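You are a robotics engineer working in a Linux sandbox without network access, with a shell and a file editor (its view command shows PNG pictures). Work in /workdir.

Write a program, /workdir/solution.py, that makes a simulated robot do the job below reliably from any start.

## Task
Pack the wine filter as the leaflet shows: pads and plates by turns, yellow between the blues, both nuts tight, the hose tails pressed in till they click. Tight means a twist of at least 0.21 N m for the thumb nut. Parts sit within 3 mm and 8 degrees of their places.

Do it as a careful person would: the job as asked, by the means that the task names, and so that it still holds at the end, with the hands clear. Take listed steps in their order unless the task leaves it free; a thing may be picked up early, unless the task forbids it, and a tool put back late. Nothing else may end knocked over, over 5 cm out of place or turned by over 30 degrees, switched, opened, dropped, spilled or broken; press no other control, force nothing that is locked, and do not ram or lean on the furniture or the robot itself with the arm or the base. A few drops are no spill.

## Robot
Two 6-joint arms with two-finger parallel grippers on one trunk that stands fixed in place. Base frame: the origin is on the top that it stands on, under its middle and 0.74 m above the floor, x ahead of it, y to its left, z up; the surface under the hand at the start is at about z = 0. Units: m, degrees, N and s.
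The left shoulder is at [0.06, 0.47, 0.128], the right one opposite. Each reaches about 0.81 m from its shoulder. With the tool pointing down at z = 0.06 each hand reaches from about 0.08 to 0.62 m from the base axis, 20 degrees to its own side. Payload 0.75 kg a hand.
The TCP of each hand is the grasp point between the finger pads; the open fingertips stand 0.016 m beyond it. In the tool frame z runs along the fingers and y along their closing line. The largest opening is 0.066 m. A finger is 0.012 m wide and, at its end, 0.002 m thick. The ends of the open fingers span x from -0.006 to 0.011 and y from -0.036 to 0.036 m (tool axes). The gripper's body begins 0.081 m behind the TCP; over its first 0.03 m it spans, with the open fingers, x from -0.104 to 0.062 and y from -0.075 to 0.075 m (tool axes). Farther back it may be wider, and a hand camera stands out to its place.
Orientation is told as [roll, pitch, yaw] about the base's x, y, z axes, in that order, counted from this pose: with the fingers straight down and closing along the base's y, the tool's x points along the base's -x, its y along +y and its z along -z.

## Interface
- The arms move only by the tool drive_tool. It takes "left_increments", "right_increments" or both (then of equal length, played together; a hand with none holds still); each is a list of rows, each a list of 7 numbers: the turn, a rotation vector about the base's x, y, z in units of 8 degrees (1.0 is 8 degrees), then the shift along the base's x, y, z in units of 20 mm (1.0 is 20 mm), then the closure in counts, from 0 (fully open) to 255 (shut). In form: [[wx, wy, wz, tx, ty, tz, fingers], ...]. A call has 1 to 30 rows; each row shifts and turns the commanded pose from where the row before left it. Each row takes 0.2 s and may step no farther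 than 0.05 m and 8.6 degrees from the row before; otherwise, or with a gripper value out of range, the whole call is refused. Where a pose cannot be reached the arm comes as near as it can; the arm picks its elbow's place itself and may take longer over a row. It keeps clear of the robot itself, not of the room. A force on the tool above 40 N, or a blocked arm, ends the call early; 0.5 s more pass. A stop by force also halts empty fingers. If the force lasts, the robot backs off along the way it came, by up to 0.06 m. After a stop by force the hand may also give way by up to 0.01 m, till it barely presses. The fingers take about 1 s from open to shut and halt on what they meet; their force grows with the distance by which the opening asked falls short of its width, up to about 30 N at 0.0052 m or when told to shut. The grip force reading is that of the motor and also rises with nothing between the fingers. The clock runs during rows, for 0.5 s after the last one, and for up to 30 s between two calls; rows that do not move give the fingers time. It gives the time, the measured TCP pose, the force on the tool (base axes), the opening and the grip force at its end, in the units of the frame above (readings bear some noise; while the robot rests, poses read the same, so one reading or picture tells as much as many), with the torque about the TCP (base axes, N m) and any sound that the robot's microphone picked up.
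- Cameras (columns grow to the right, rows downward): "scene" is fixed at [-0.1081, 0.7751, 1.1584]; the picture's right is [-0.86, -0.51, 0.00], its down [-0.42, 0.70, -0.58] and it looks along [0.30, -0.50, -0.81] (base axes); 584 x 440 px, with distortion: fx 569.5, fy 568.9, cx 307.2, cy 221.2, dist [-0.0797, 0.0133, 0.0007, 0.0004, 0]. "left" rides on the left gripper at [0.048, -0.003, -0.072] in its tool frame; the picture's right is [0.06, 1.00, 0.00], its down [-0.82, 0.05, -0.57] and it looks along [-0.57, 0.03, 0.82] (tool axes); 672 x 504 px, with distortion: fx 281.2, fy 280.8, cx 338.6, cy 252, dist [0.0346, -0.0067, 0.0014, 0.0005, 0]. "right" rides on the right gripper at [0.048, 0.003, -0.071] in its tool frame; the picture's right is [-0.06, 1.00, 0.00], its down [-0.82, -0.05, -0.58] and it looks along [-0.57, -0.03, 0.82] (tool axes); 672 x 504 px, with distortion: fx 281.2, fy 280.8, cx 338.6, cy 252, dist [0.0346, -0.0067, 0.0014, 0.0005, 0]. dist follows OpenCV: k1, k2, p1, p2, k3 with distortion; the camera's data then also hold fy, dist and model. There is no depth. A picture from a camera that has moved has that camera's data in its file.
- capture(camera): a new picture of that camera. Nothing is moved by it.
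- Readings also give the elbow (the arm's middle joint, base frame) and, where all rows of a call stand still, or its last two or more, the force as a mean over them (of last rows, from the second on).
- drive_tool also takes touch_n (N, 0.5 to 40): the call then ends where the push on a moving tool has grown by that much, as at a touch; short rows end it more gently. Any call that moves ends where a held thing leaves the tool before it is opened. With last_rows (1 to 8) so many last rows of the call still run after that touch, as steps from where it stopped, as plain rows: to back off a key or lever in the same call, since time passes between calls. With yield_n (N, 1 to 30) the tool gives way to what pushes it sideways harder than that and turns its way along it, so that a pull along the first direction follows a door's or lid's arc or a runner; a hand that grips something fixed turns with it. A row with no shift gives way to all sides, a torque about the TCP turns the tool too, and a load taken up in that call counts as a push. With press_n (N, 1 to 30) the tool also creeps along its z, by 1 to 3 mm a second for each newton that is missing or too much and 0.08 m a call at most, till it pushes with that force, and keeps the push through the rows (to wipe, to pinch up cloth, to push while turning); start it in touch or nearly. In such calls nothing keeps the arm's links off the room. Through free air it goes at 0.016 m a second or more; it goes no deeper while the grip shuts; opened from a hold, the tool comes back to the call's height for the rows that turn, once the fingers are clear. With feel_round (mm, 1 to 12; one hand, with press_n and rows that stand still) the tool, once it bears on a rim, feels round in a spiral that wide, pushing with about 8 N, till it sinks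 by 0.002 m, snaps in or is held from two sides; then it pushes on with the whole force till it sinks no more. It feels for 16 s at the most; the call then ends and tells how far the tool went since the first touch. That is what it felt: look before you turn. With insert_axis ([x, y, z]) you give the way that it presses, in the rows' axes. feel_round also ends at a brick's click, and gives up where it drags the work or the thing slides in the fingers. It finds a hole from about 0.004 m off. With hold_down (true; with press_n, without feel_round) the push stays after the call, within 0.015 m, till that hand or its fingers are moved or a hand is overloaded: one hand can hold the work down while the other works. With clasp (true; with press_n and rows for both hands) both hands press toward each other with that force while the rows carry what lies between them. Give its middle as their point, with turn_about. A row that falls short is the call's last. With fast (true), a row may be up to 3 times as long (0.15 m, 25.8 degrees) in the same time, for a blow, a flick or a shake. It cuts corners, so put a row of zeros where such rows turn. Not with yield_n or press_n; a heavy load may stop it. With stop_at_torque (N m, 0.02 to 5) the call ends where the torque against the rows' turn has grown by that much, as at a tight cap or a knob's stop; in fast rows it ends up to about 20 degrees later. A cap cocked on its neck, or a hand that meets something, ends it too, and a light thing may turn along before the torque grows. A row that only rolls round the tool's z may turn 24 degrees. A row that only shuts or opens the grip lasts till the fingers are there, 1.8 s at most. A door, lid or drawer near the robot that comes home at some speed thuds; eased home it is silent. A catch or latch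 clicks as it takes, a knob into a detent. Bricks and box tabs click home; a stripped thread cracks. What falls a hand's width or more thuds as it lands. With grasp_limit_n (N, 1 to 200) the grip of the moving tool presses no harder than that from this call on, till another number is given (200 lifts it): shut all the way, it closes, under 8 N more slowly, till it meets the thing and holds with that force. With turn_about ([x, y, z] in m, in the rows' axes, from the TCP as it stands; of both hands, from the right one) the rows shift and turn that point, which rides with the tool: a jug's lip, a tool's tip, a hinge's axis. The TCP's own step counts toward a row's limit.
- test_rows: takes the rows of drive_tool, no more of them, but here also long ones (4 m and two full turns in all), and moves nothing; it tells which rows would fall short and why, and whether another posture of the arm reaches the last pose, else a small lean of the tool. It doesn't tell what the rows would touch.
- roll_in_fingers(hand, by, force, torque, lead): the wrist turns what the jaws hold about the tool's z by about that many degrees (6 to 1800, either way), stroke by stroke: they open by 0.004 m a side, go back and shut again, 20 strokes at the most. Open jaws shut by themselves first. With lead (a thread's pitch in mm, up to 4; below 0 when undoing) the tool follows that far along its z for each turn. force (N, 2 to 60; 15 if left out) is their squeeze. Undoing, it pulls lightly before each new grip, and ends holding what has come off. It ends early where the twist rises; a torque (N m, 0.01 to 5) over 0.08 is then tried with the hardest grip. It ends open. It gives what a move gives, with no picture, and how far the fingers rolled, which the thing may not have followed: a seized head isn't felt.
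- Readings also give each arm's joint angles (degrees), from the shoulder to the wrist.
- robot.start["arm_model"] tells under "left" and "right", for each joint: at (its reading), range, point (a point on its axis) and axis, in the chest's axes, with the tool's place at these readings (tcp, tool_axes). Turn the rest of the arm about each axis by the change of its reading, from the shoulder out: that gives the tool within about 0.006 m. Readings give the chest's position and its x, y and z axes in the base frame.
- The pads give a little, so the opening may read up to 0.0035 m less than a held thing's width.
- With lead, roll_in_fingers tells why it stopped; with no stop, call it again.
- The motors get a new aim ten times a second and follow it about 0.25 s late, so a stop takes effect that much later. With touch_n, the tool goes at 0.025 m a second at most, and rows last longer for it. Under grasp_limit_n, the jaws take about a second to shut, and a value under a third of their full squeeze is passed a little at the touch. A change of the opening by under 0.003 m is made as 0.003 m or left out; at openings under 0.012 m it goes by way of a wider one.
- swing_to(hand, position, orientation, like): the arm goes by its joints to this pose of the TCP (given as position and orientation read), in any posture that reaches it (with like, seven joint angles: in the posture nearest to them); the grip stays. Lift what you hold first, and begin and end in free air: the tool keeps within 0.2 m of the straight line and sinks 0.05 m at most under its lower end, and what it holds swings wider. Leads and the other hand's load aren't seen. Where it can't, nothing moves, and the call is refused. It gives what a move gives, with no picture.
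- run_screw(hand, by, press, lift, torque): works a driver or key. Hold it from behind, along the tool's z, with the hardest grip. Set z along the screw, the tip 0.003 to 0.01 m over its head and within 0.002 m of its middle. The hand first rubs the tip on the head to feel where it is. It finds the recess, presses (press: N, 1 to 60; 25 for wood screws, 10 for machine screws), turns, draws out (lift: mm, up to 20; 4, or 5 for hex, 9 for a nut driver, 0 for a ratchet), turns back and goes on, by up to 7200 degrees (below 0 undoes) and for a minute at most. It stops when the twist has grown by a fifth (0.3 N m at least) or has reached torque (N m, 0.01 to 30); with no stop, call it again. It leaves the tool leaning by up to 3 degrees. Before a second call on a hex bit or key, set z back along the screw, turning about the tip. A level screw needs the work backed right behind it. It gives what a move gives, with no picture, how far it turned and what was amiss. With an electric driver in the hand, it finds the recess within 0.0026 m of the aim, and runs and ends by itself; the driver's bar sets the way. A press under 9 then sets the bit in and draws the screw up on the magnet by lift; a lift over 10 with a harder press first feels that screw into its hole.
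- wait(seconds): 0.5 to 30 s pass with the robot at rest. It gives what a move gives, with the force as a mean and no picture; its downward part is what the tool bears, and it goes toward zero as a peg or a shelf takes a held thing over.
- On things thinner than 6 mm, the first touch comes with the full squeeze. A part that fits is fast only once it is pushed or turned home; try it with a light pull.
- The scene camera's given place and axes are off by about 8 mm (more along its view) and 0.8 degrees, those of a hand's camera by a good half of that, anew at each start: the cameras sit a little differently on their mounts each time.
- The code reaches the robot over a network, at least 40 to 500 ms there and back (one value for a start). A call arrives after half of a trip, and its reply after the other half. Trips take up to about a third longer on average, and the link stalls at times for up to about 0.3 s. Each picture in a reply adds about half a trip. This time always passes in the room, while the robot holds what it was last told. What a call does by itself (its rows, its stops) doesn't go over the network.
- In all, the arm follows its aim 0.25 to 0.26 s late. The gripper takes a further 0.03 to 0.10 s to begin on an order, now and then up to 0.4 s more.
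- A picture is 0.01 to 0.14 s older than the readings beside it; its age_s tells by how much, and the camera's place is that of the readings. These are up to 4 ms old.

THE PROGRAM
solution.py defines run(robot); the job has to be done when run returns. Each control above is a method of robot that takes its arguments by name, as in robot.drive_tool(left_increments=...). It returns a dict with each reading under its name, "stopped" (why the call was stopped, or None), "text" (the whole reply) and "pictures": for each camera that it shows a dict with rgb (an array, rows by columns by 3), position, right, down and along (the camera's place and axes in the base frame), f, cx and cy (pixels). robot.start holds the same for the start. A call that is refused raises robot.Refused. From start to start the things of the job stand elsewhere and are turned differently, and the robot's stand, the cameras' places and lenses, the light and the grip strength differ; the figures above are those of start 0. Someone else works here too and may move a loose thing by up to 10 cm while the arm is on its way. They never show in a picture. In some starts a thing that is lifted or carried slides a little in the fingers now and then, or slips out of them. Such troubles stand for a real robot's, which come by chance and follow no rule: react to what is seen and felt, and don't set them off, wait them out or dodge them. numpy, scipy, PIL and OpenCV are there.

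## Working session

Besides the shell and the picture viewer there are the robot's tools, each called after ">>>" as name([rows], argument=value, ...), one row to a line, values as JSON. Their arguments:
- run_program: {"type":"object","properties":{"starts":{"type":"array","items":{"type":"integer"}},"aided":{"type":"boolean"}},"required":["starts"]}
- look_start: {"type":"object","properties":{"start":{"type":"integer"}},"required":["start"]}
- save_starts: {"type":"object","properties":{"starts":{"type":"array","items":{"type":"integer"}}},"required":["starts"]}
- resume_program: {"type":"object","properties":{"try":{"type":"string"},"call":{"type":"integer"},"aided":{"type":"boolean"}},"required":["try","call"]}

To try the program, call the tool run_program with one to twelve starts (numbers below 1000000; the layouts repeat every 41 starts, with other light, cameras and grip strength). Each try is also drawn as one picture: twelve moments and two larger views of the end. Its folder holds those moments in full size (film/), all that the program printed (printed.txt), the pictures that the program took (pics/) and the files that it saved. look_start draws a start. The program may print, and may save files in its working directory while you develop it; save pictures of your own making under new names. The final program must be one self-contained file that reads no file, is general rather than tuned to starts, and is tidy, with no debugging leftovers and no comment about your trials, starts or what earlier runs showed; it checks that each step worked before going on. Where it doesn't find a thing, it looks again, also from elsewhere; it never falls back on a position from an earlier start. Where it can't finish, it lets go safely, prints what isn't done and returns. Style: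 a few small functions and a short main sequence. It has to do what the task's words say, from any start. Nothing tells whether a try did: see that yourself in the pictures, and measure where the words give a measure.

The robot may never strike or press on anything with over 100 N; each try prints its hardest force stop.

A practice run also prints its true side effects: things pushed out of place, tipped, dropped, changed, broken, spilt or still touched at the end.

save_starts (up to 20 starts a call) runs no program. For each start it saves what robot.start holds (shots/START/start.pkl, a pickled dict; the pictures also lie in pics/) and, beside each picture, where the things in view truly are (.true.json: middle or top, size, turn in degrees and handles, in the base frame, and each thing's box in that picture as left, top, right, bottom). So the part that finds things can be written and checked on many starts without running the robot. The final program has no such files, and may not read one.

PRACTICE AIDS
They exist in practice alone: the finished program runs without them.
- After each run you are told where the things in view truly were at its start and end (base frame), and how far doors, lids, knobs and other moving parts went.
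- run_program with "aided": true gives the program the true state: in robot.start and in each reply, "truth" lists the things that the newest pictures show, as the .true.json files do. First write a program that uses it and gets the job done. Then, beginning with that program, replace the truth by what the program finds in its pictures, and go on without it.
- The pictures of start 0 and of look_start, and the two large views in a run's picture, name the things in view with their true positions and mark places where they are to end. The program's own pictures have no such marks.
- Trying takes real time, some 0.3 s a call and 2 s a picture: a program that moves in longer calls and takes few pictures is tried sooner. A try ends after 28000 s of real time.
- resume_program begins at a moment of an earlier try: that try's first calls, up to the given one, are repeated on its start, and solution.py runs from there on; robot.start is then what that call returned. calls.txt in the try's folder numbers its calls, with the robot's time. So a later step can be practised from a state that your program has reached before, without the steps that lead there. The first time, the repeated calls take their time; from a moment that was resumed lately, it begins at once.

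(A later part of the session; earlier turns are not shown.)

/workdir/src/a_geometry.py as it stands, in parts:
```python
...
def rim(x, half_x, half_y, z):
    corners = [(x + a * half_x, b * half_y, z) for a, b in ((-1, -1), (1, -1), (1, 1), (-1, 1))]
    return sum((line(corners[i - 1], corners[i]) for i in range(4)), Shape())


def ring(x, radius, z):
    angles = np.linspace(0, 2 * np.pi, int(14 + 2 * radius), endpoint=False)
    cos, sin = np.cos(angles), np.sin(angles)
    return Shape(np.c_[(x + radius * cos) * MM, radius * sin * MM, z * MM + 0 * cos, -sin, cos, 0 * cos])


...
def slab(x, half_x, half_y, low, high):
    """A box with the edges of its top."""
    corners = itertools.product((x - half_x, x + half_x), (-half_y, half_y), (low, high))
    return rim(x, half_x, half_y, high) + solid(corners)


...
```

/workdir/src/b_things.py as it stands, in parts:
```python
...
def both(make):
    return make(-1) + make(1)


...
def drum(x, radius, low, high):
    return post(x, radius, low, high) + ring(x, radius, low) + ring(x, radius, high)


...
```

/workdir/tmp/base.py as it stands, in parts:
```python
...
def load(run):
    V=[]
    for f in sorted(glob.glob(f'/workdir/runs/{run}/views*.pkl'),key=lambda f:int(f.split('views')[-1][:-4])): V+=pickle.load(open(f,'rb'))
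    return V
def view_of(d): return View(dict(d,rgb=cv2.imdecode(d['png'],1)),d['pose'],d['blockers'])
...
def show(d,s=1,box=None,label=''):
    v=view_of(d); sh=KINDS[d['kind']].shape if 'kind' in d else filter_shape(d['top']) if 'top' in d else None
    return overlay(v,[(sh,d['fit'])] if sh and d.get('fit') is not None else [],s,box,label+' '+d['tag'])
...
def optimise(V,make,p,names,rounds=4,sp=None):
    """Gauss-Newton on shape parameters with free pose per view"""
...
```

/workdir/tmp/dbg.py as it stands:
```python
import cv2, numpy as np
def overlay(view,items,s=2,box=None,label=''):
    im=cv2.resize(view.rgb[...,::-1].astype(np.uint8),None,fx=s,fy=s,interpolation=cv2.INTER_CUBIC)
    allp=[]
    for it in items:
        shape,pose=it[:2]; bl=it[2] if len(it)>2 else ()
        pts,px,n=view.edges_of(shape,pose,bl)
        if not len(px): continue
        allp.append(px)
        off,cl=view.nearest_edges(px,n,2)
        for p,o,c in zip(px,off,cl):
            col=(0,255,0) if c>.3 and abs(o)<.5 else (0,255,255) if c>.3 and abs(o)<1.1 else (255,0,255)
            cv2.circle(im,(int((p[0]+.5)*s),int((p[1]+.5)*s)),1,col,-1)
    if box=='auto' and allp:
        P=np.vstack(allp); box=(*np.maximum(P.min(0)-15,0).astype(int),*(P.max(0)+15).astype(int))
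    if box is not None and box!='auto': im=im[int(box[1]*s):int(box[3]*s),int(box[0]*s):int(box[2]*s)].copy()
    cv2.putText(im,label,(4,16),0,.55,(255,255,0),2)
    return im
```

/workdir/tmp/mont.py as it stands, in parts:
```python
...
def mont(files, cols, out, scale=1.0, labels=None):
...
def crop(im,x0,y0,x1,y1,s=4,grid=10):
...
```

```bash
cd /workdir && cat tmp/x_dbg.py tmp/x_h.py tmp/x_e5.py tmp/base.py
```

```text
import pickle, time
np.set_printoptions(suppress=True,precision=2,linewidth=170)
def fmt(t): return '['+' '.join(f'{v:.1f}' for v in t[:3]/DEG)+' | '+' '.join(f'{v:.1f}' for v in t[3:]/MM)+']'
VIEWS=[]
def keep(tag,view,**kw):
    VIEWS.append(dict(tag=tag,png=cv2.imencode('.png',view.rgb.astype(np.uint8))[1],f=view.focal[0],fy=view.focal[1],cx=view.centre[0],cy=view.centre[1],dist=view.dist,pose=view.pose,blockers=view.blockers,**kw))
def dump():
    for i in range(0,len(VIEWS),50): pickle.dump(VIEWS[i:i+50],open(f'views{i//50}.pkl','wb'))
def truth(robot,name):
    th=robot.start['truth']; th=th['things'] if isinstance(th,dict) else th
    return [level(*t['centre'][:2],t['foot_top_z'][0],t['yaw']*DEG) for t in th if t['name']==name]
def facing(pose,yaw):
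    return pose if abs(wrapped(heading(pose)-yaw))<np.pi/2 else pose@turn('z',np.pi)
def grip_pose(kind,pitch=0):
    return shift(z=(kind.fingertips+5)*MM)@turn('y',pitch*DEG)@DOWN@shift(-FINGER_X*MM*(kind.length>100),0,(5-FINGER_END)*MM)
def pick(a,kind,place,G,force):
    a.open_to(kind.width+12)
    for h,sp in((80,doubt(1,3,6,3)),(22,doubt(1,1,2,2))):
        a.travel(shift(z=h*MM)@place@G); v=a.look(); f=fit([v],kind.shape,place,sp)
        print(' look',h,fmt(twist(place,f.pose)),round(f.support,2)); keep(f'look{h}',v,fit=f.pose,kind=kind.name)
        place=level(*f.pose[:3,3],heading(f.pose if kind.length>100 else place))
    a.settle(shift(z=16*MM)@place@G,doubt(1,.6,1,3)); a.move(shift(z=3*MM)@place@G,pace=.25); a.settle(place@G,doubt(1,.6,1,1))
    print(' at',fmt(twist(place@G,a.pose)),a.force)
    r=a.open_to(0,force); held=inv(a.pose)@place; print(' width',a.width,r[a.side+'_grip_force'])
    a.move(shift(z=.05)@a.pose,pace=.5)
    return measure(a,kind,held)
def measure(a,kind,held,tag='held'):
    v=a.look(); f=fit([v],kind.shape,a.pose@held,doubt(2,2,2,2)); new=inv(a.pose)@f.pose
    print(' ',tag,fmt(twist(held,new)),round(f.support,2),a.width); keep(tag,v,fit=f.pose,kind=kind.name,tool=a.pose)
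    return new
def sight(a,F,top,sp,tag='cal'):
    v=a.look(); f=fit([v],filter_shape(top),F,sp)
    print(a.side,tag,fmt(twist(F,f.pose)),round(f.support,2)); keep(tag,v,fit=f.pose,top=top); return v,f

def say(r): return [l for l in r['text'].split('\n') if not l.startswith(('left_','right_','chest','time_s')) and l.strip()]
def calib(arms,F,top):
    for a in arms: a.park()
    for a in arms:
        Fa=facing(F,a.sign*np.pi/2)
        for k,(yaw,x,d) in enumerate(((0,0,.2),(75,50,.14),(0,72,.1),(0,-50,.1),(-90,-50,.14),(-90,0,.09))):
            a.travel(a.vantage(carry(Fa,(x*MM,0,.05))+(0.02*(yaw==0),0,0),heading(Fa)+a.sign*(yaw-90)*DEG,d+(top-28)*MM*.6)); a.learn(*sight(a,F,top,doubt(3,5,12,10) if k==0 else doubt(2,2,5,5)),F)
        print(a.errors[:9]/DEG,a.errors[9:12]/MM)
        a.park()
def wiggle(a,goal,amp=.45,n=24):
    q0=a.joints; q1=a.true.posture(goal); t=np.arange(1,n+1)/n; w=np.arange(1,n+1)*2*np.pi/7
    W=amp*DEG*np.minimum(1,np.minimum(t*3,(1-t)*8))[:,None]*np.c_[0*t,0*t,0*t,np.sin(w),np.cos(w),.7*np.sin(w*.61)]
    return a.follow(list(q0+np.outer(t,q1-q0)+W))

def run(robot):
  try:
    L,R=arms=[Arm(robot,'left'),Arm(robot,'right')]; F=level(.325,.0395,0,91*DEG)
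    calib(arms,F,28); top=28; rng=np.random.default_rng(0)
    for kind,i in((PAD,0),(BLUE,0),(PAD,1),(YELLOW,0),(PAD,2),(BLUE,1),(PAD,3),(PRESSURE,0)):
        a=L if kind is PAD else R; print(kind.name)
        G=grip_pose(kind,10*(a is R)); Fa=facing(F,a.sign*np.pi/2)
        held=pick(a,kind,facing(truth(robot,kind.name)[i],a.sign*np.pi/2),G,15 if kind is PAD else 200)
        at=lambda z,o=(0,0):shift(o[0]*MM,o[1]*MM,z*MM)@Fa@inv(held)
        a.travel(at(120)); held=measure(a,kind,held,'hover')
        trials=[(m,r) for r in(0,1,1,1.5,1.5,2) for m in('plain','wiggle','feel')] if top<36 else []
        for n,(m,r) in enumerate(trials+[('wiggle',0)]*6):
            w=rng.uniform(0,7); o=(r*np.cos(w),r*np.sin(w))
            a.move(at(112),pace=.2); a.settle(at(108,o),doubt(.8,.25,.5,1.5))
            if m=='plain': rep=a.move(at(95,o),pace=.04)
            if m=='wiggle': rep=wiggle(a,at(95,o))
            if m=='feel': rep=a.drive([np.zeros(6)]*10,press_n=6,feel_round=3,insert_axis=[0,0,-1])
            v=a.look(); f=fit([v],kind.shape,a.pose@held,doubt(4,2,2,3)); h2=inv(a.pose)@f.pose
            ends=carry(f.pose,[[.072,0,0],[-.072,0,0]])[:,2]/MM
            print('  T',m,r,'IN ' if ends.max()<103 else 'out',ends.round(0),fmt(twist(Fa,f.pose)),'slid',fmt(twist(held,h2)),a.force,say(rep) if n<3 else '')
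            held=h2
            if n>=len(trials) and ends.max()<103: break
            a.move(at(112),pace=.2); v=a.look(); held=inv(a.pose)@fit([v],kind.shape,a.pose@held,doubt(4,2,2,3)).pose
        else: return
        r=a.move(at(top+9),pace=.3); print('  down',fmt(twist(Fa,a.pose@held)),a.force,r['stopped'])
        r=a.open_to(66); print(say(r))
        a.move(a.drawn_in(at(150))); measure(a,kind,inv(a.pose)@shift(z=top*MM)@Fa,'check'); top+=kind.thickness; a.park()
  finally: dump()
import sys,time,glob,os; sys.path.insert(0,'/workdir/tmp')
from lib import *
from mont import *
from dbg import *
exec(compile(''.join(open(f).read() for f in sorted(glob.glob('/workdir/src/[a-m]_*.py'))),'src','exec'))
np.set_printoptions(suppress=True,precision=2,linewidth=160)
def load(run):
    V=[]
    for f in sorted(glob.glob(f'/workdir/runs/{run}/views*.pkl'),key=lambda f:int(f.split('views')[-1][:-4])): V+=pickle.load(open(f,'rb'))
    return V
def view_of(d): return View(dict(d,rgb=cv2.imdecode(d['png'],1)),d['pose'],d['blockers'])
KINDS={k.name:k for k in(PAD,BLUE,YELLOW,PRESSURE,WASHER,NUT,TAIL)}
def show(d,s=1,box=None,label=''):
    v=view_of(d); sh=KINDS[d['kind']].shape if 'kind' in d else filter_shape(d['top']) if 'top' in d else None
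    return overlay(v,[(sh,d['fit'])] if sh and d.get('fit') is not None else [],s,box,label+' '+d['tag'])
def scan(V,make,values,sp=None):
    sp=doubt(1,1,2,2) if sp is None else sp
    vs=[view_of(d) for d in V]
    print(' '.join(f'{x:g}:{np.mean([refine([v],make(x),d["fit"],d["fit"],sp,reaches=(3,2,2,2)).support for v,d in zip(vs,V)]):.3f}' for x in values))
def scan_fixed(V,make,values):
    vs=[view_of(d) for d in V]; o=[]
    for x in values:
        m=[matches([v],make(x),d['fit'],2,()) for v,d in zip(vs,V)]
        off=np.concatenate([a[1] for a in m]); cl=np.concatenate([a[2] for a in m])
        o.append(f'{x:g}:{np.mean(np.minimum(2*cl,1)*np.exp(-off**2)):.2f}')
    print(*o)
def optimise(V,make,p,names,rounds=4,sp=None):
    """Gauss-Newton on shape parameters with free pose per view"""
    sp=doubt(2,2,5,5) if sp is None else sp
    vs=[view_of(d) if 'png' in d else d['view'] for d in V]; poses=[d['fit'] for d in V]; p=dict(p)
    for it in range(rounds):
        H=np.eye(len(names))/3**2; g=np.zeros(len(names)); sup=[]
        S=make(**p); Sd=[make(**{**p,n:p[n]+1e-3}) for n in names]
        for i,v in enumerate(vs):
            f=refine([v],S,poses[i],poses[i],sp,reaches=(3,2,2)); poses[i]=T=f.pose; sup.append(f.support)
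            eye=carry(inv(T),v.pose[:3,3]); E=S.outline(eye); pts=carry(T,E[:,:3]); seen=v.sees(pts,S.solids_at(T))
            P,px,n=v.edges_of(S,T); off,cl=v.nearest_edges(px,n,3 if it<2 else 2); A=v.slopes(P,n,T[:3,3])
            B=np.array([((v.project(carry(T,s.outline(eye)[:,:3]))[seen]-px)*n).sum(1)/1e-3 if len(s.outline(eye))==len(E) else 0*off for s in Sd]).T
            w=cl/(1+(off/(2 if it<2 else 1))**2)**2
            Hi=inv((A.T*w)@A+np.diag(sp**-2.)); C=(B.T*w)@A
            H+=(B.T*w)@B-C@Hi@C.T; g+=(B.T*w)@off-C@Hi@((A.T*w)@off)
        d=np.linalg.solve(H,g)
        for n,x in zip(names,d): p[n]+=x
        print(round(np.mean(sup),3),{n:round(float(p[n]),2) for n in names})
    print('sd',np.sqrt(np.diag(inv(H)))); return p,poses
```

View /workdir/start0/pics/000_scene.png

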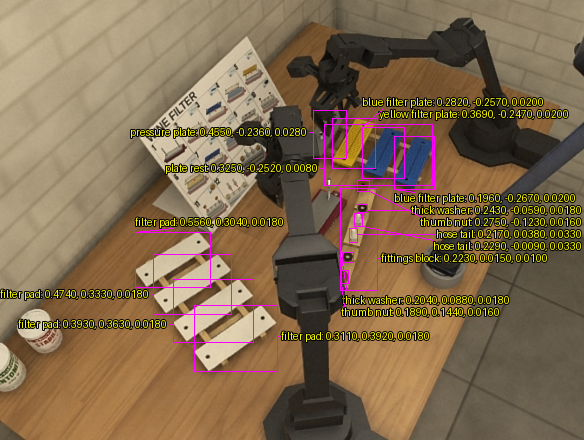

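View /workdir/start0/pics/000_right.png

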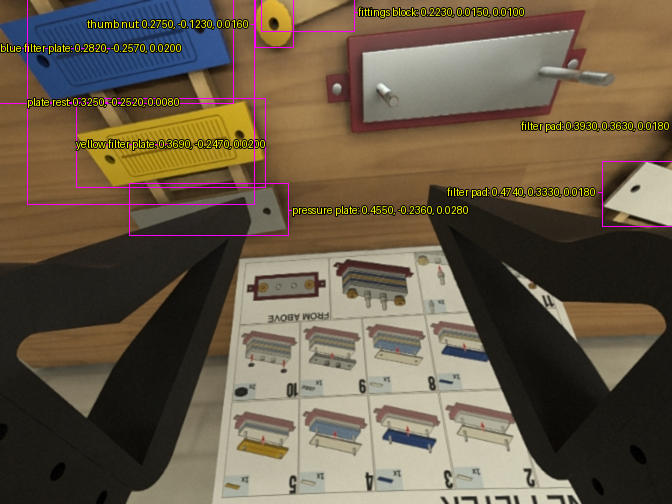

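```bash
cd /workdir && cat tmp/lib.py tmp/mont.py tmp/dbg.py tmp/x_e4.py; ls runs/010_start0 runs/011_start0 shots/0 shots/0/pics; python3 -c "
import json;d=json.load(open('shots/0/pics/000_scene.true.json'));print(json.dumps(d)[:2500])"
```

```text
import numpy as np, cv2, json, pickle
from scipy.spatial.transform import Rotation as Rot
R0=np.diag([-1.,1,-1])
def toolR(o): return Rot.from_euler('xyz',o,degrees=True).as_matrix()@R0
def T_(R,p):
    T=np.eye(4);T[:3,:3]=R;T[:3,3]=p;return T
def camT(p):
    R=np.c_[p['right'],p['down'],p['along']]
    U,_,V=np.linalg.svd(R);return T_(U@V,p['position'])
def K_(p): return np.array([[p['f'],0,p['cx']],[0,p.get('fy',p['f']),p['cy']],[0,0,1.]])
def rays(p,px):
    n=cv2.undistortPoints(np.asarray(px,float).reshape(-1,1,2),K_(p),np.array(p['dist'],float)).reshape(-1,2)
    return np.c_[n,np.ones(len(n))]
def onplane(p,px,z,T=None):
    T=camT(p) if T is None else T
    d=rays(p,px)@T[:3,:3].T
    return T[:3,3]+d*((z-T[2,3])/d[:,2])[:,None]
def proj(p,X,T=None):
    T=camT(p) if T is None else T
    Xc=(np.asarray(X,float).reshape(-1,3)-T[:3,3])@T[:3,:3]
    return cv2.projectPoints(Xc,np.zeros(3),np.zeros(3),K_(p),np.array(p['dist'],float))[0].reshape(-1,2)
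class Kin:
    def __init__(s,start,h):
        m=start['arm_model'][h]; k=[0,1,3,4,5,6]
        s.at=np.radians(np.array(m['at'])[k]); s.pt=np.array(m['point'])[k]+start['chest position']
        a=np.array(m['axis'])[k]; s.ax=a/np.linalg.norm(a,axis=1)[:,None]
        U,_,V=np.linalg.svd(np.array(m['tool_axes']).T)
        s.T0=T_(U@V,np.array(m['tcp'])+start['chest position'])
    def fk(s,q):
        T=np.eye(4); A=[];P=[]
        for a,p,d in zip(s.ax,s.pt,q-s.at):
            A.append(T[:3,:3]@a);P.append(T[:3,:3]@p+T[:3,3])
            R=cv2.Rodrigues(a*d)[0]; T=T@T_(R,p-R@p)
        T=T@s.T0; A=np.array(A);P=np.array(P)
        s.P=P
        return T,np.r_[A.T,np.cross(A,T[:3,3]-P).T]
    def ik(s,T,q):
        for i in range(20):
            F,J=s.fk(q); e=np.r_[Rot.from_matrix(T[:3,:3]@F[:3,:3].T).as_rotvec(),T[:3,3]-F[:3,3]]
            q=q+np.linalg.solve(J.T@J+1e-7*np.eye(6),J.T@e)
            if np.abs(e).max()<1e-7: break
        return q
def qread(r,h): return np.radians(np.array(r[h+'_joint angles'])[[0,1,3,4,5,6]])
def Tread(r,h): return T_(toolR(r[h+'_orientation']),r[h+'_position'])
import cv2, numpy as np, sys
def mont(files, cols, out, scale=1.0, labels=None):
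    ims=[cv2.imread(f) if isinstance(f,str) else f for f in files]
    h=max(i.shape[0] for i in ims); w=max(i.shape[1] for i in ims)
    rows=(len(ims)+cols-1)//cols
    M=np.zeros((rows*h,cols*w,3),np.uint8)
    for k,i in enumerate(ims):
        i=i.copy()
        if labels: cv2.putText(i,str(labels[k]),(5,22),0,0.7,(0,255,255),2)
        M[(k//cols)*h:(k//cols)*h+i.shape[0],(k%cols)*w:(k%cols)*w+i.shape[1]]=i
    if scale!=1: M=cv2.resize(M,None,fx=scale,fy=scale,interpolation=cv2.INTER_AREA if scale<1 else cv2.INTER_CUBIC)
    cv2.imwrite(out,M)
def crop(im,x0,y0,x1,y1,s=4,grid=10):
    c=cv2.resize(np.ascontiguousarray(im[y0:y1,x0:x1]),None,fx=s,fy=s,interpolation=cv2.INTER_CUBIC)
    if grid:
        for x in range((x0+grid-1)//grid*grid,x1,grid):
            X=int((x-x0+.5)*s); cv2.line(c,(X,0),(X,6),(0,255,0),1)
            if x%(2*grid)==0: cv2.putText(c,str(x),(X-12,18),0,0.35,(0,255,0),1)
        for y in range((y0+grid-1)//grid*grid,y1,grid):
            Y=int((y-y0+.5)*s); cv2.line(c,(0,Y),(6,Y),(0,255,0),1)
            if y%(2*grid)==0: cv2.putText(c,str(y),(8,Y+4),0,0.35,(0,255,0),1)
    return c
import cv2, numpy as np
def overlay(view,items,s=2,box=None,label=''):
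    im=cv2.resize(view.rgb[...,::-1].astype(np.uint8),None,fx=s,fy=s,interpolation=cv2.INTER_CUBIC)
    allp=[]
    for it in items:
        shape,pose=it[:2]; bl=it[2] if len(it)>2 else ()
        pts,px,n=view.edges_of(shape,pose,bl)
        if not len(px): continue
        allp.append(px)
        off,cl=view.nearest_edges(px,n,2)
        for p,o,c in zip(px,off,cl):
            col=(0,255,0) if c>.3 and abs(o)<.5 else (0,255,255) if c>.3 and abs(o)<1.1 else (255,0,255)
            cv2.circle(im,(int((p[0]+.5)*s),int((p[1]+.5)*s)),1,col,-1)
    if box=='auto' and allp:
        P=np.vstack(allp); box=(*np.maximum(P.min(0)-15,0).astype(int),*(P.max(0)+15).astype(int))
    if box is not None and box!='auto': im=im[int(box[1]*s):int(box[3]*s),int(box[0]*s):int(box[2]*s)].copy()
    cv2.putText(im,label,(4,16),0,.55,(255,255,0),2)
    return im
def truth(robot,name):
    th=robot.start['truth']; th=th['things'] if isinstance(th,dict) else th
    return [level(*t['centre'][:2],t['foot_top_z'][0],t['yaw']*DEG) for t in th if t['name']==name]
def facing(pose,yaw):
    return pose if abs(wrapped(heading(pose)-yaw))<np.pi/2 else pose@turn('z',np.pi)
def grip_pose(kind,pitch=0):
    return shift(z=(kind.fingertips+5)*MM)@turn('y',pitch*DEG)@DOWN@shift(-FINGER_X*MM*(kind.length>100),0,(5-FINGER_END)*MM)
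def pick(a,kind,place,G,force):
    a.open_to(kind.width+12)
    for h,sp in((80,doubt(1,3,6,3)),(22,doubt(1,1,2,2))):
        a.travel(shift(z=h*MM)@place@G); v=a.look(); f=fit([v],kind.shape,place,sp)
        print(' look',h,fmt(twist(place,f.pose)),round(f.support,2)); keep(f'look{h}',v,fit=f.pose,kind=kind.name)
        place=level(*f.pose[:3,3],heading(f.pose if kind.length>100 else place))
    a.settle(shift(z=16*MM)@place@G,doubt(1,.6,1,3)); a.move(shift(z=3*MM)@place@G,pace=.25); a.settle(place@G,doubt(1,.6,1,1))
    print(' at',fmt(twist(place@G,a.pose)),a.force)
    r=a.open_to(0,force); held=inv(a.pose)@place; print(' width',a.width,r[a.side+'_grip_force'])
    a.move(shift(z=.05)@a.pose,pace=.5)
    return measure(a,kind,held)
def measure(a,kind,held,tag='held'):
    v=a.look(); f=fit([v],kind.shape,a.pose@held,doubt(2,2,2,2)); new=inv(a.pose)@f.pose
    print(' ',tag,fmt(twist(held,new)),round(f.support,2),a.width); keep(tag,v,fit=f.pose,kind=kind.name,tool=a.pose)
    return new
def sight(a,F,top,sp,tag='cal'):
    v=a.look(); f=fit([v],filter_shape(top),F,sp)
    print(a.side,tag,fmt(twist(F,f.pose)),round(f.support,2)); keep(tag,v,fit=f.pose,top=top); return v,f
def run(robot):
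  try:
    L,R=arms=[Arm(robot,'left'),Arm(robot,'right')]; F=level(.322,.036,0,92*DEG)
    for a in arms: a.park()
    for a in arms:
        for k,(yaw,d) in enumerate(((0,.2),(-a.sign*90,.12),(a.sign*75,.12))):
            a.travel(a.vantage(F[:3,3]+(0,0,.05),yaw*DEG,d)); a.learn(*sight(a,F,28,doubt(3,5,12,10) if k==0 else doubt(2,2,5,5)),F)
        a.park()
    top=28
    for kind,i in((PAD,0),(BLUE,0),(PAD,1),(YELLOW,0),(PAD,2),(BLUE,1),(PAD,3),(PRESSURE,0)):
        a=L if kind is PAD else R; print(kind.name)
        G=grip_pose(kind,10*(a is R)); Fa=facing(F,a.sign*np.pi/2)
        held=pick(a,kind,facing(truth(robot,kind.name)[i],a.sign*np.pi/2),G,15 if kind is PAD else 200)
        at=lambda z:shift(z=z*MM)@Fa@inv(held)
        a.travel(at(120)); held=measure(a,kind,held,'hover')
        a.move(at(112),pace=.2); a.settle(at(108),doubt(.8,.25,.5,1.5))
        for k in range(6):
            z=(a.pose@held)[2,3]/MM; r=a.move(at(z-3),pace=.06); print('  ',fmt(twist(Fa,a.pose@held)),a.force,r['stopped'] or '')
            if (a.pose@held)[2,3]<.098: break
        h2=measure(a,kind,held,'dipped'); e=twist(Fa,a.pose@h2); print('  now',fmt(e))
        ends=carry(a.pose@h2,[[.072,0,0],[-.072,0,0]])[:,2]/MM; print('  ends',ends)
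        if ends.max()>103: break
        held=h2; r=a.move(at(top+9),pace=.3); print('  down',fmt(twist(Fa,a.pose@held)),a.force,r['stopped'])
        r=a.open_to(66); print([l for l in r['text'].split('\n') if 'sound' in l or 'hear' in l]); top+=kind.thickness
        a.move(a.drawn_in(at(140))); a.learn(*sight(a,F,top,doubt(1,1,2,2)),F); a.park()
  finally: dump()
runs/010_start0:
calls.txt
film
film.png
pics
printed.txt
solution.py
views0.pkl

runs/011_start0:
calls.txt
film
film.png
pics
printed.txt
solution.py
views0.pkl
views1.pkl

shots/0:
pics
start.pkl

shots/0/pics:
000_left.json
000_left.png
000_left.true.json
000_right.json
000_right.png
000_right.true.json
000_scene.json
000_scene.png
000_scene.true.json
{"time_s": 0.0, "things": [{"name": "filter pad", "centre": [0.311, 0.392, 0.018], "size": [0.176, 0.056, 0.004], "yaw": -110.0, "tilt": 0, "foot_top_z": [0.016, 0.02], "box": [194, 305, 277, 371]}, {"name": "blue filter plate", "centre": [0.196, -0.267, 0.02], "size": [0.176, 0.056, 0.008], "yaw": -83.0, "tilt": 0, "foot_top_z": [0.016, 0.024], "box": [394, 136, 434, 189]}, {"name": "filter pad", "centre": [0.393, 0.363, 0.018], "size": [0.176, 0.056, 0.004], "yaw": -110.0, "tilt": 0, "foot_top_z": [0.016, 0.02], "box": [173, 279, 253, 342]}, {"name": "yellow filter plate", "centre": [0.369, -0.247, 0.02], "size": [0.176, 0.056, 0.008], "yaw": -83.0, "tilt": 0, "foot_top_z": [0.016, 0.024], "box": [332, 118, 375, 168]}, {"name": "filter pad", "centre": [0.474, 0.333, 0.018], "size": [0.176, 0.056, 0.004], "yaw": -110.0, "tilt": 0, "foot_top_z": [0.016, 0.02], "box": [153, 254, 231, 314]}, {"name": "blue filter plate", "centre": [0.282, -0.257, 0.02], "size": [0.176, 0.056, 0.008], "yaw": -83.0, "tilt": 0, "foot_top_z": [0.016, 0.024], "box": [362, 127, 404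, 178]}, {"name": "filter pad", "centre": [0.556, 0.304, 0.018], "size": [0.176, 0.056, 0.004], "yaw": -110.0, "tilt": 0, "foot_top_z": [0.016, 0.02], "box": [135, 232, 210, 287]}, {"name": "pressure plate", "centre": [0.455, -0.236, 0.028], "size": [0.176, 0.056, 0.024], "yaw": -83.0, "tilt": 0, "foot_top_z": [0.016, 0.04], "box": [313, 110, 346, 158]}, {"name": "thick washer", "centre": [0.204, 0.088, 0.018], "size": [0.024, 0.023, 0.004], "yaw": -75.0, "tilt": 0, "foot_top_z": [0.016, 0.02], "box": [342, 252, 353, 262]}, {"name": "thick washer", "centre": [0.243, -0.059, 0.018], "size": [0.024, 0.023, 0.004], "yaw": -75.0, "tilt": 0, "foot_top_z": [0.016, 0.02], "box": [357, 204, 367, 212]}, {"name": "thumb nut", "centre": [0.189, 0.144, 0.016], "size": [0.03, 0.03, 0.016], "yaw": -75.0, "tilt": 0, "foot_top_z": [0.008, 0.024], "box": [341, 270, 348, 283]}, {"name": "hose tail", "centre": [0.217, 0.038, 0.033], "size": [0.018, 0.018, 0.048], "yaw": -75.0, "tilt": 0, "foot_top_z": [0.009, 0.057], "box": [349, 228, 357, 242]}, {"name": "thumb nut", "centre": [0.275, -0.123, 0.016], "size": [0.03, 0.03, 0.016], "yaw": 164.0, "tilt": 0, "foot_top_z": [0.008, 0.024], "box": [357, 180, 369, 191]}, {"name": "hose tail", "centre": [0.229, -0.009, 0.033], "size": [0.018, 0.018, 0.048], "yaw": -75.0, "tilt": 0, "foot_top_z": [0.009, 0.057], "box": [354, 213, 362, 226]}, {"name": "fittings block", "centre": [0.2
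```

```bash
cd /workdir && cat > tmp/v5.py <<'E'
exec(open('tmp/base.py').read())
log=pickle.load(open('runs/004_start0/log.pkl','rb'))
print(type(log), len(log))
for k in log:
    if isinstance(k,tuple) and 'cap' in str(k[0]): print(k[0], list(k[1]['pictures']))
V=load('011_start0')
print([(i,d['tag'],d.get('kind')) for i,d in enumerate(V) if d.get('kind')=='pressure plate'])
V=load('010_start0')
print([(i,d['tag'],d.get('kind')) for i,d in enumerate(V) if d.get('kind')=='pressure plate'])
E
python3 tmp/v5.py; cat tmp/an12.py; ls runs/004_start0/pics
```

```text
<class 'list'> 52
cap0 ['right']
cap1 ['right']
cap2 ['right']
cap3 ['right']
cap4 ['right']
cap5 ['right']
cap6 ['right']
cap7 ['right']
cap8 ['right']
cap9 ['right']
cap10 ['right']
cap11 ['right']
cap12 ['right']
cap13 ['right']
cap14 ['right']
cap15 ['right']
cap16 ['right']
cap17 ['right']
capg0 ['right']
capg30 ['right']
capg60 ['right']
capg100 ['right']
capg150 ['right']
capg200 ['right']
capg255 ['right']
[(47, 'look80', 'pressure plate'), (48, 'look22', 'pressure plate'), (49, 'held', 'pressure plate'), (50, 'hover', 'pressure plate'), (51, 'check', 'pressure plate')]
[]
exec(open('tmp/base.py').read())
V=[d for r in('006_start0','010_start0','011_start0') for d in load(r) if d['tag']=='cal' and d.get('top',28)==28]
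L=pickle.load(open('runs/004_start0/log.pkl','rb'))
S0=pickle.load(open('shots/0/start.pkl','rb'))
for t,r in L:
    if t.startswith('cap') and t[3]!='g':
        p=r['pictures']['right']; v=View(p,camera_pose(p),finger_bodies(66).solids_at(camera_pose(p)@inv(inv(Tread(S0,'right'))@camT(S0['pictures']['right']))))
        f=fit([v],filter_shape(28),level(.323,.03,0.002,90*DEG),doubt(3,3,8,6))
        if f.support>.55 and f.count>150: V.append(dict(view=v,fit=f.pose))
print(len(V))
for d in V: d['fit']=d['fit']@shift(z=-.002)
def make(hx,hy,lo,hi,bx,by,tx,ty,tz,sx,sr,sz,rr,rt,tr):
    return slab(0,hx,hy,0,hi)+rim(0,hx,hy,lo)+slab(0,bx,by,16,30)+both(lambda s:slab(s*(100+tx),tx,ty,0,tz)+ring(s*sx,sr,sz)+post(s*72,rr,30,105)+ring(s*72,tr,rt))
p=dict(hx=99.81,hy=39.81,lo=2.2,hi=17.8,bx=88.01,by=28.01,tx=11.51,ty=12.01,tz=4,sx=113,sr=4.7,sz=7.4,rr=4.01,rt=106.5,tr=3.2)
p,P=optimise(V,make,p,list(p),6)
I=[6,13,len(V)-9,len(V)-5]
mont([overlay(view_of(V[i]) if 'png' in V[i] else V[i]['view'],[(make(**p),P[i])],2,'auto') for i in I],2,'tmp/m0.png')ls: cannot access 'runs/004_start0/pics': No such file or directory
```

```bash
cd /workdir && cat > tmp/v5.py <<'E'
exec(open('tmp/base.py').read())
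log=dict(pickle.load(open('runs/004_start0/log.pkl','rb')))
V=load('011_start0')
ims=[log[f'cap{i}']['pictures']['right']['rgb'][...,::-1].copy() for i in (10,11,12)]+[show(V[i]) for i in (47,48,51)]
mont(ims,3,'tmp/m0.png')
E
python3 tmp/v5.py
```

```text
(no output)
```

View /workdir/tmp/m0.png

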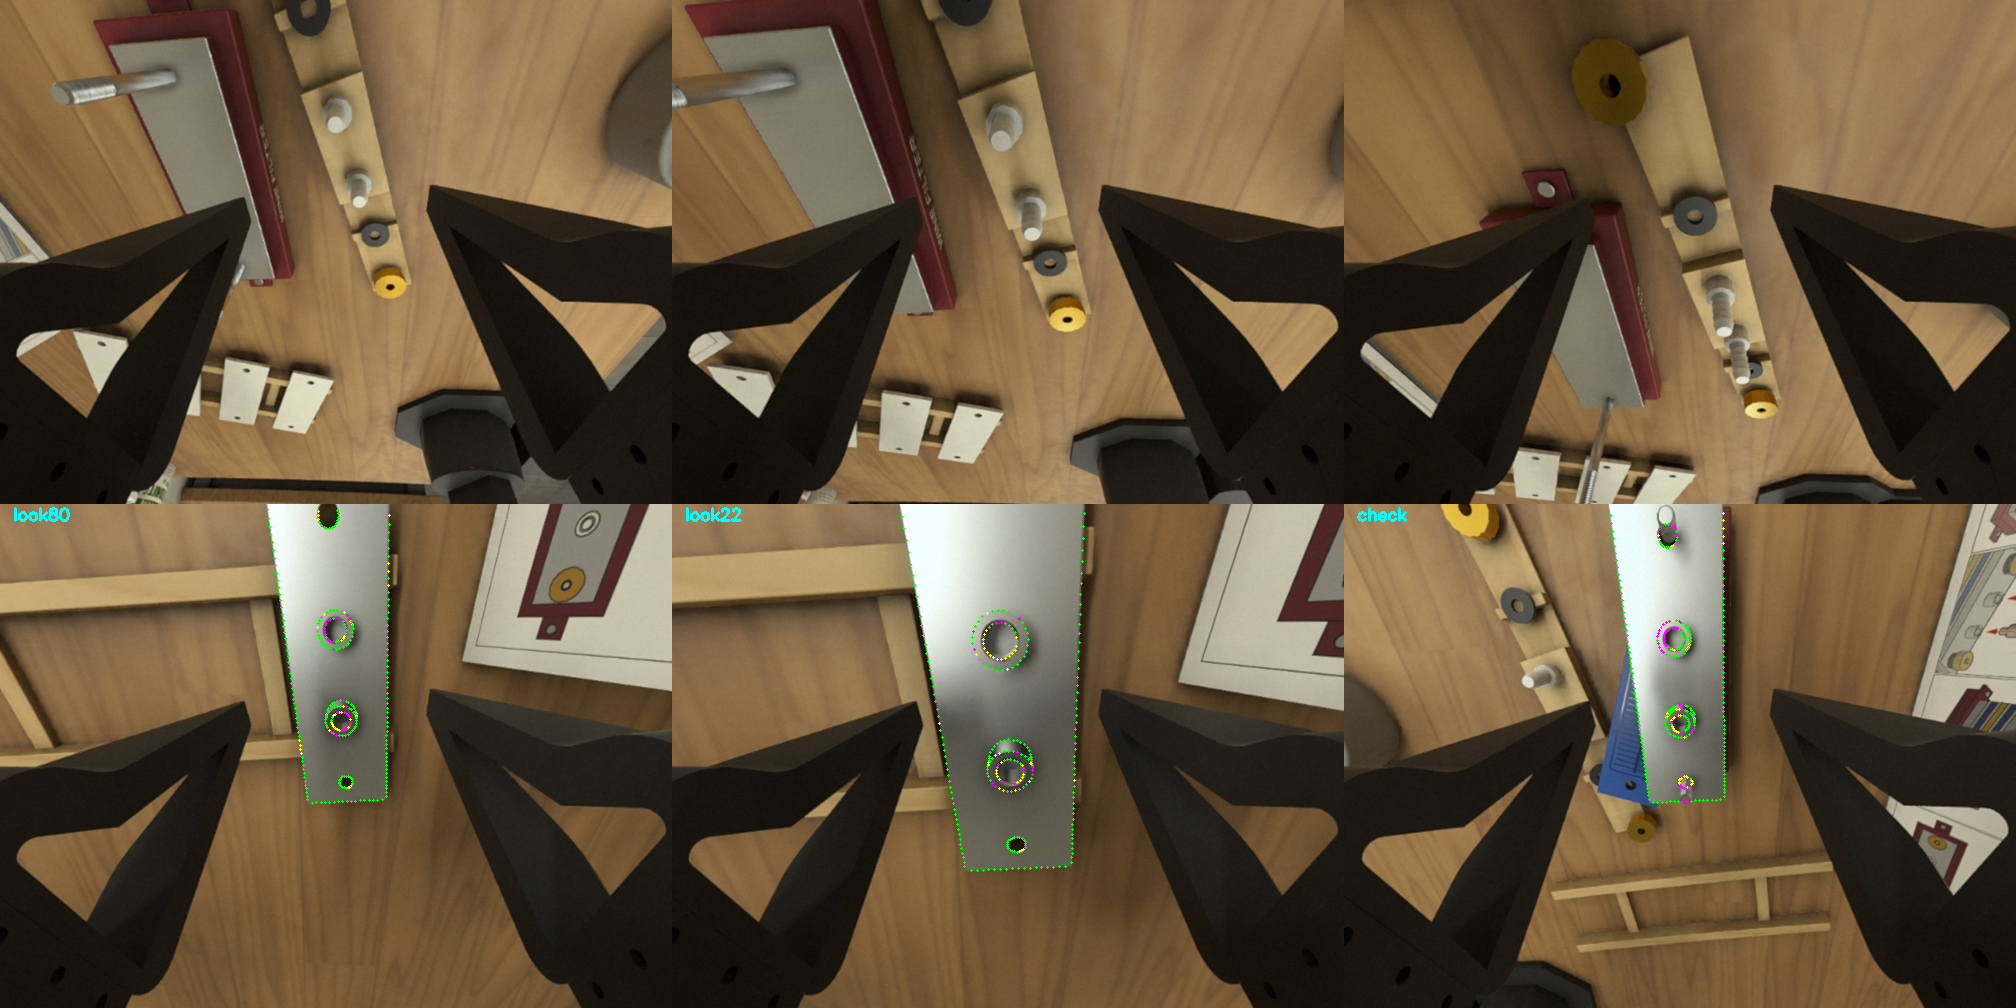

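```bash
cd /workdir && cat > tmp/v5.py <<'E'
exec(open('tmp/base.py').read())
log=dict(pickle.load(open('runs/004_start0/log.pkl','rb')))
V=load('011_start0')[47:52]
def make(ro,ri,h,t,rh): return slab(0,88,28,0,12)+rim(0,88,28,t)+both(lambda s:ring(s*72,rh,12)+drum(s*24,ro,12,h)+ring(s*24,ri,h))
p=dict(ro=9.1,ri=6.1,h=24.1,t=0,rh=4.75)
p,P=optimise(V,make,p,list(p),4)
g=lambda i:log[f'cap{i}']['pictures']['right']['rgb'][...,::-1].copy()
mont([crop(g(11),290,90,400,200,5),crop(g(11),320,180,430,340,4),crop(g(12),220,30,320,130,6),crop(g(12),325,265,445,425,4),crop(view_of(V[1]).rgb[...,::-1].astype(np.uint8),280,90,380,300,3),crop(g(12),320,180,390,250,8)],3,'tmp/m0.png')
E
python3 tmp/v5.py
```

```text
0.771 {'ro': 8.97, 'ri': 6.27, 'h': 24.65, 't': 0.0, 'rh': 4.76}
0.845 {'ro': 8.96, 'ri': 6.31, 'h': 24.64, 't': 0.0, 'rh': 4.75}
0.849 {'ro': 8.97, 'ri': 6.33, 'h': 24.57, 't': 0.0, 'rh': 4.74}
0.851 {'ro': 8.97, 'ri': 6.34, 'h': 24.55, 't': 0.0, 'rh': 4.74}
sd [0.02 0.03 0.11 3.   0.05]
```

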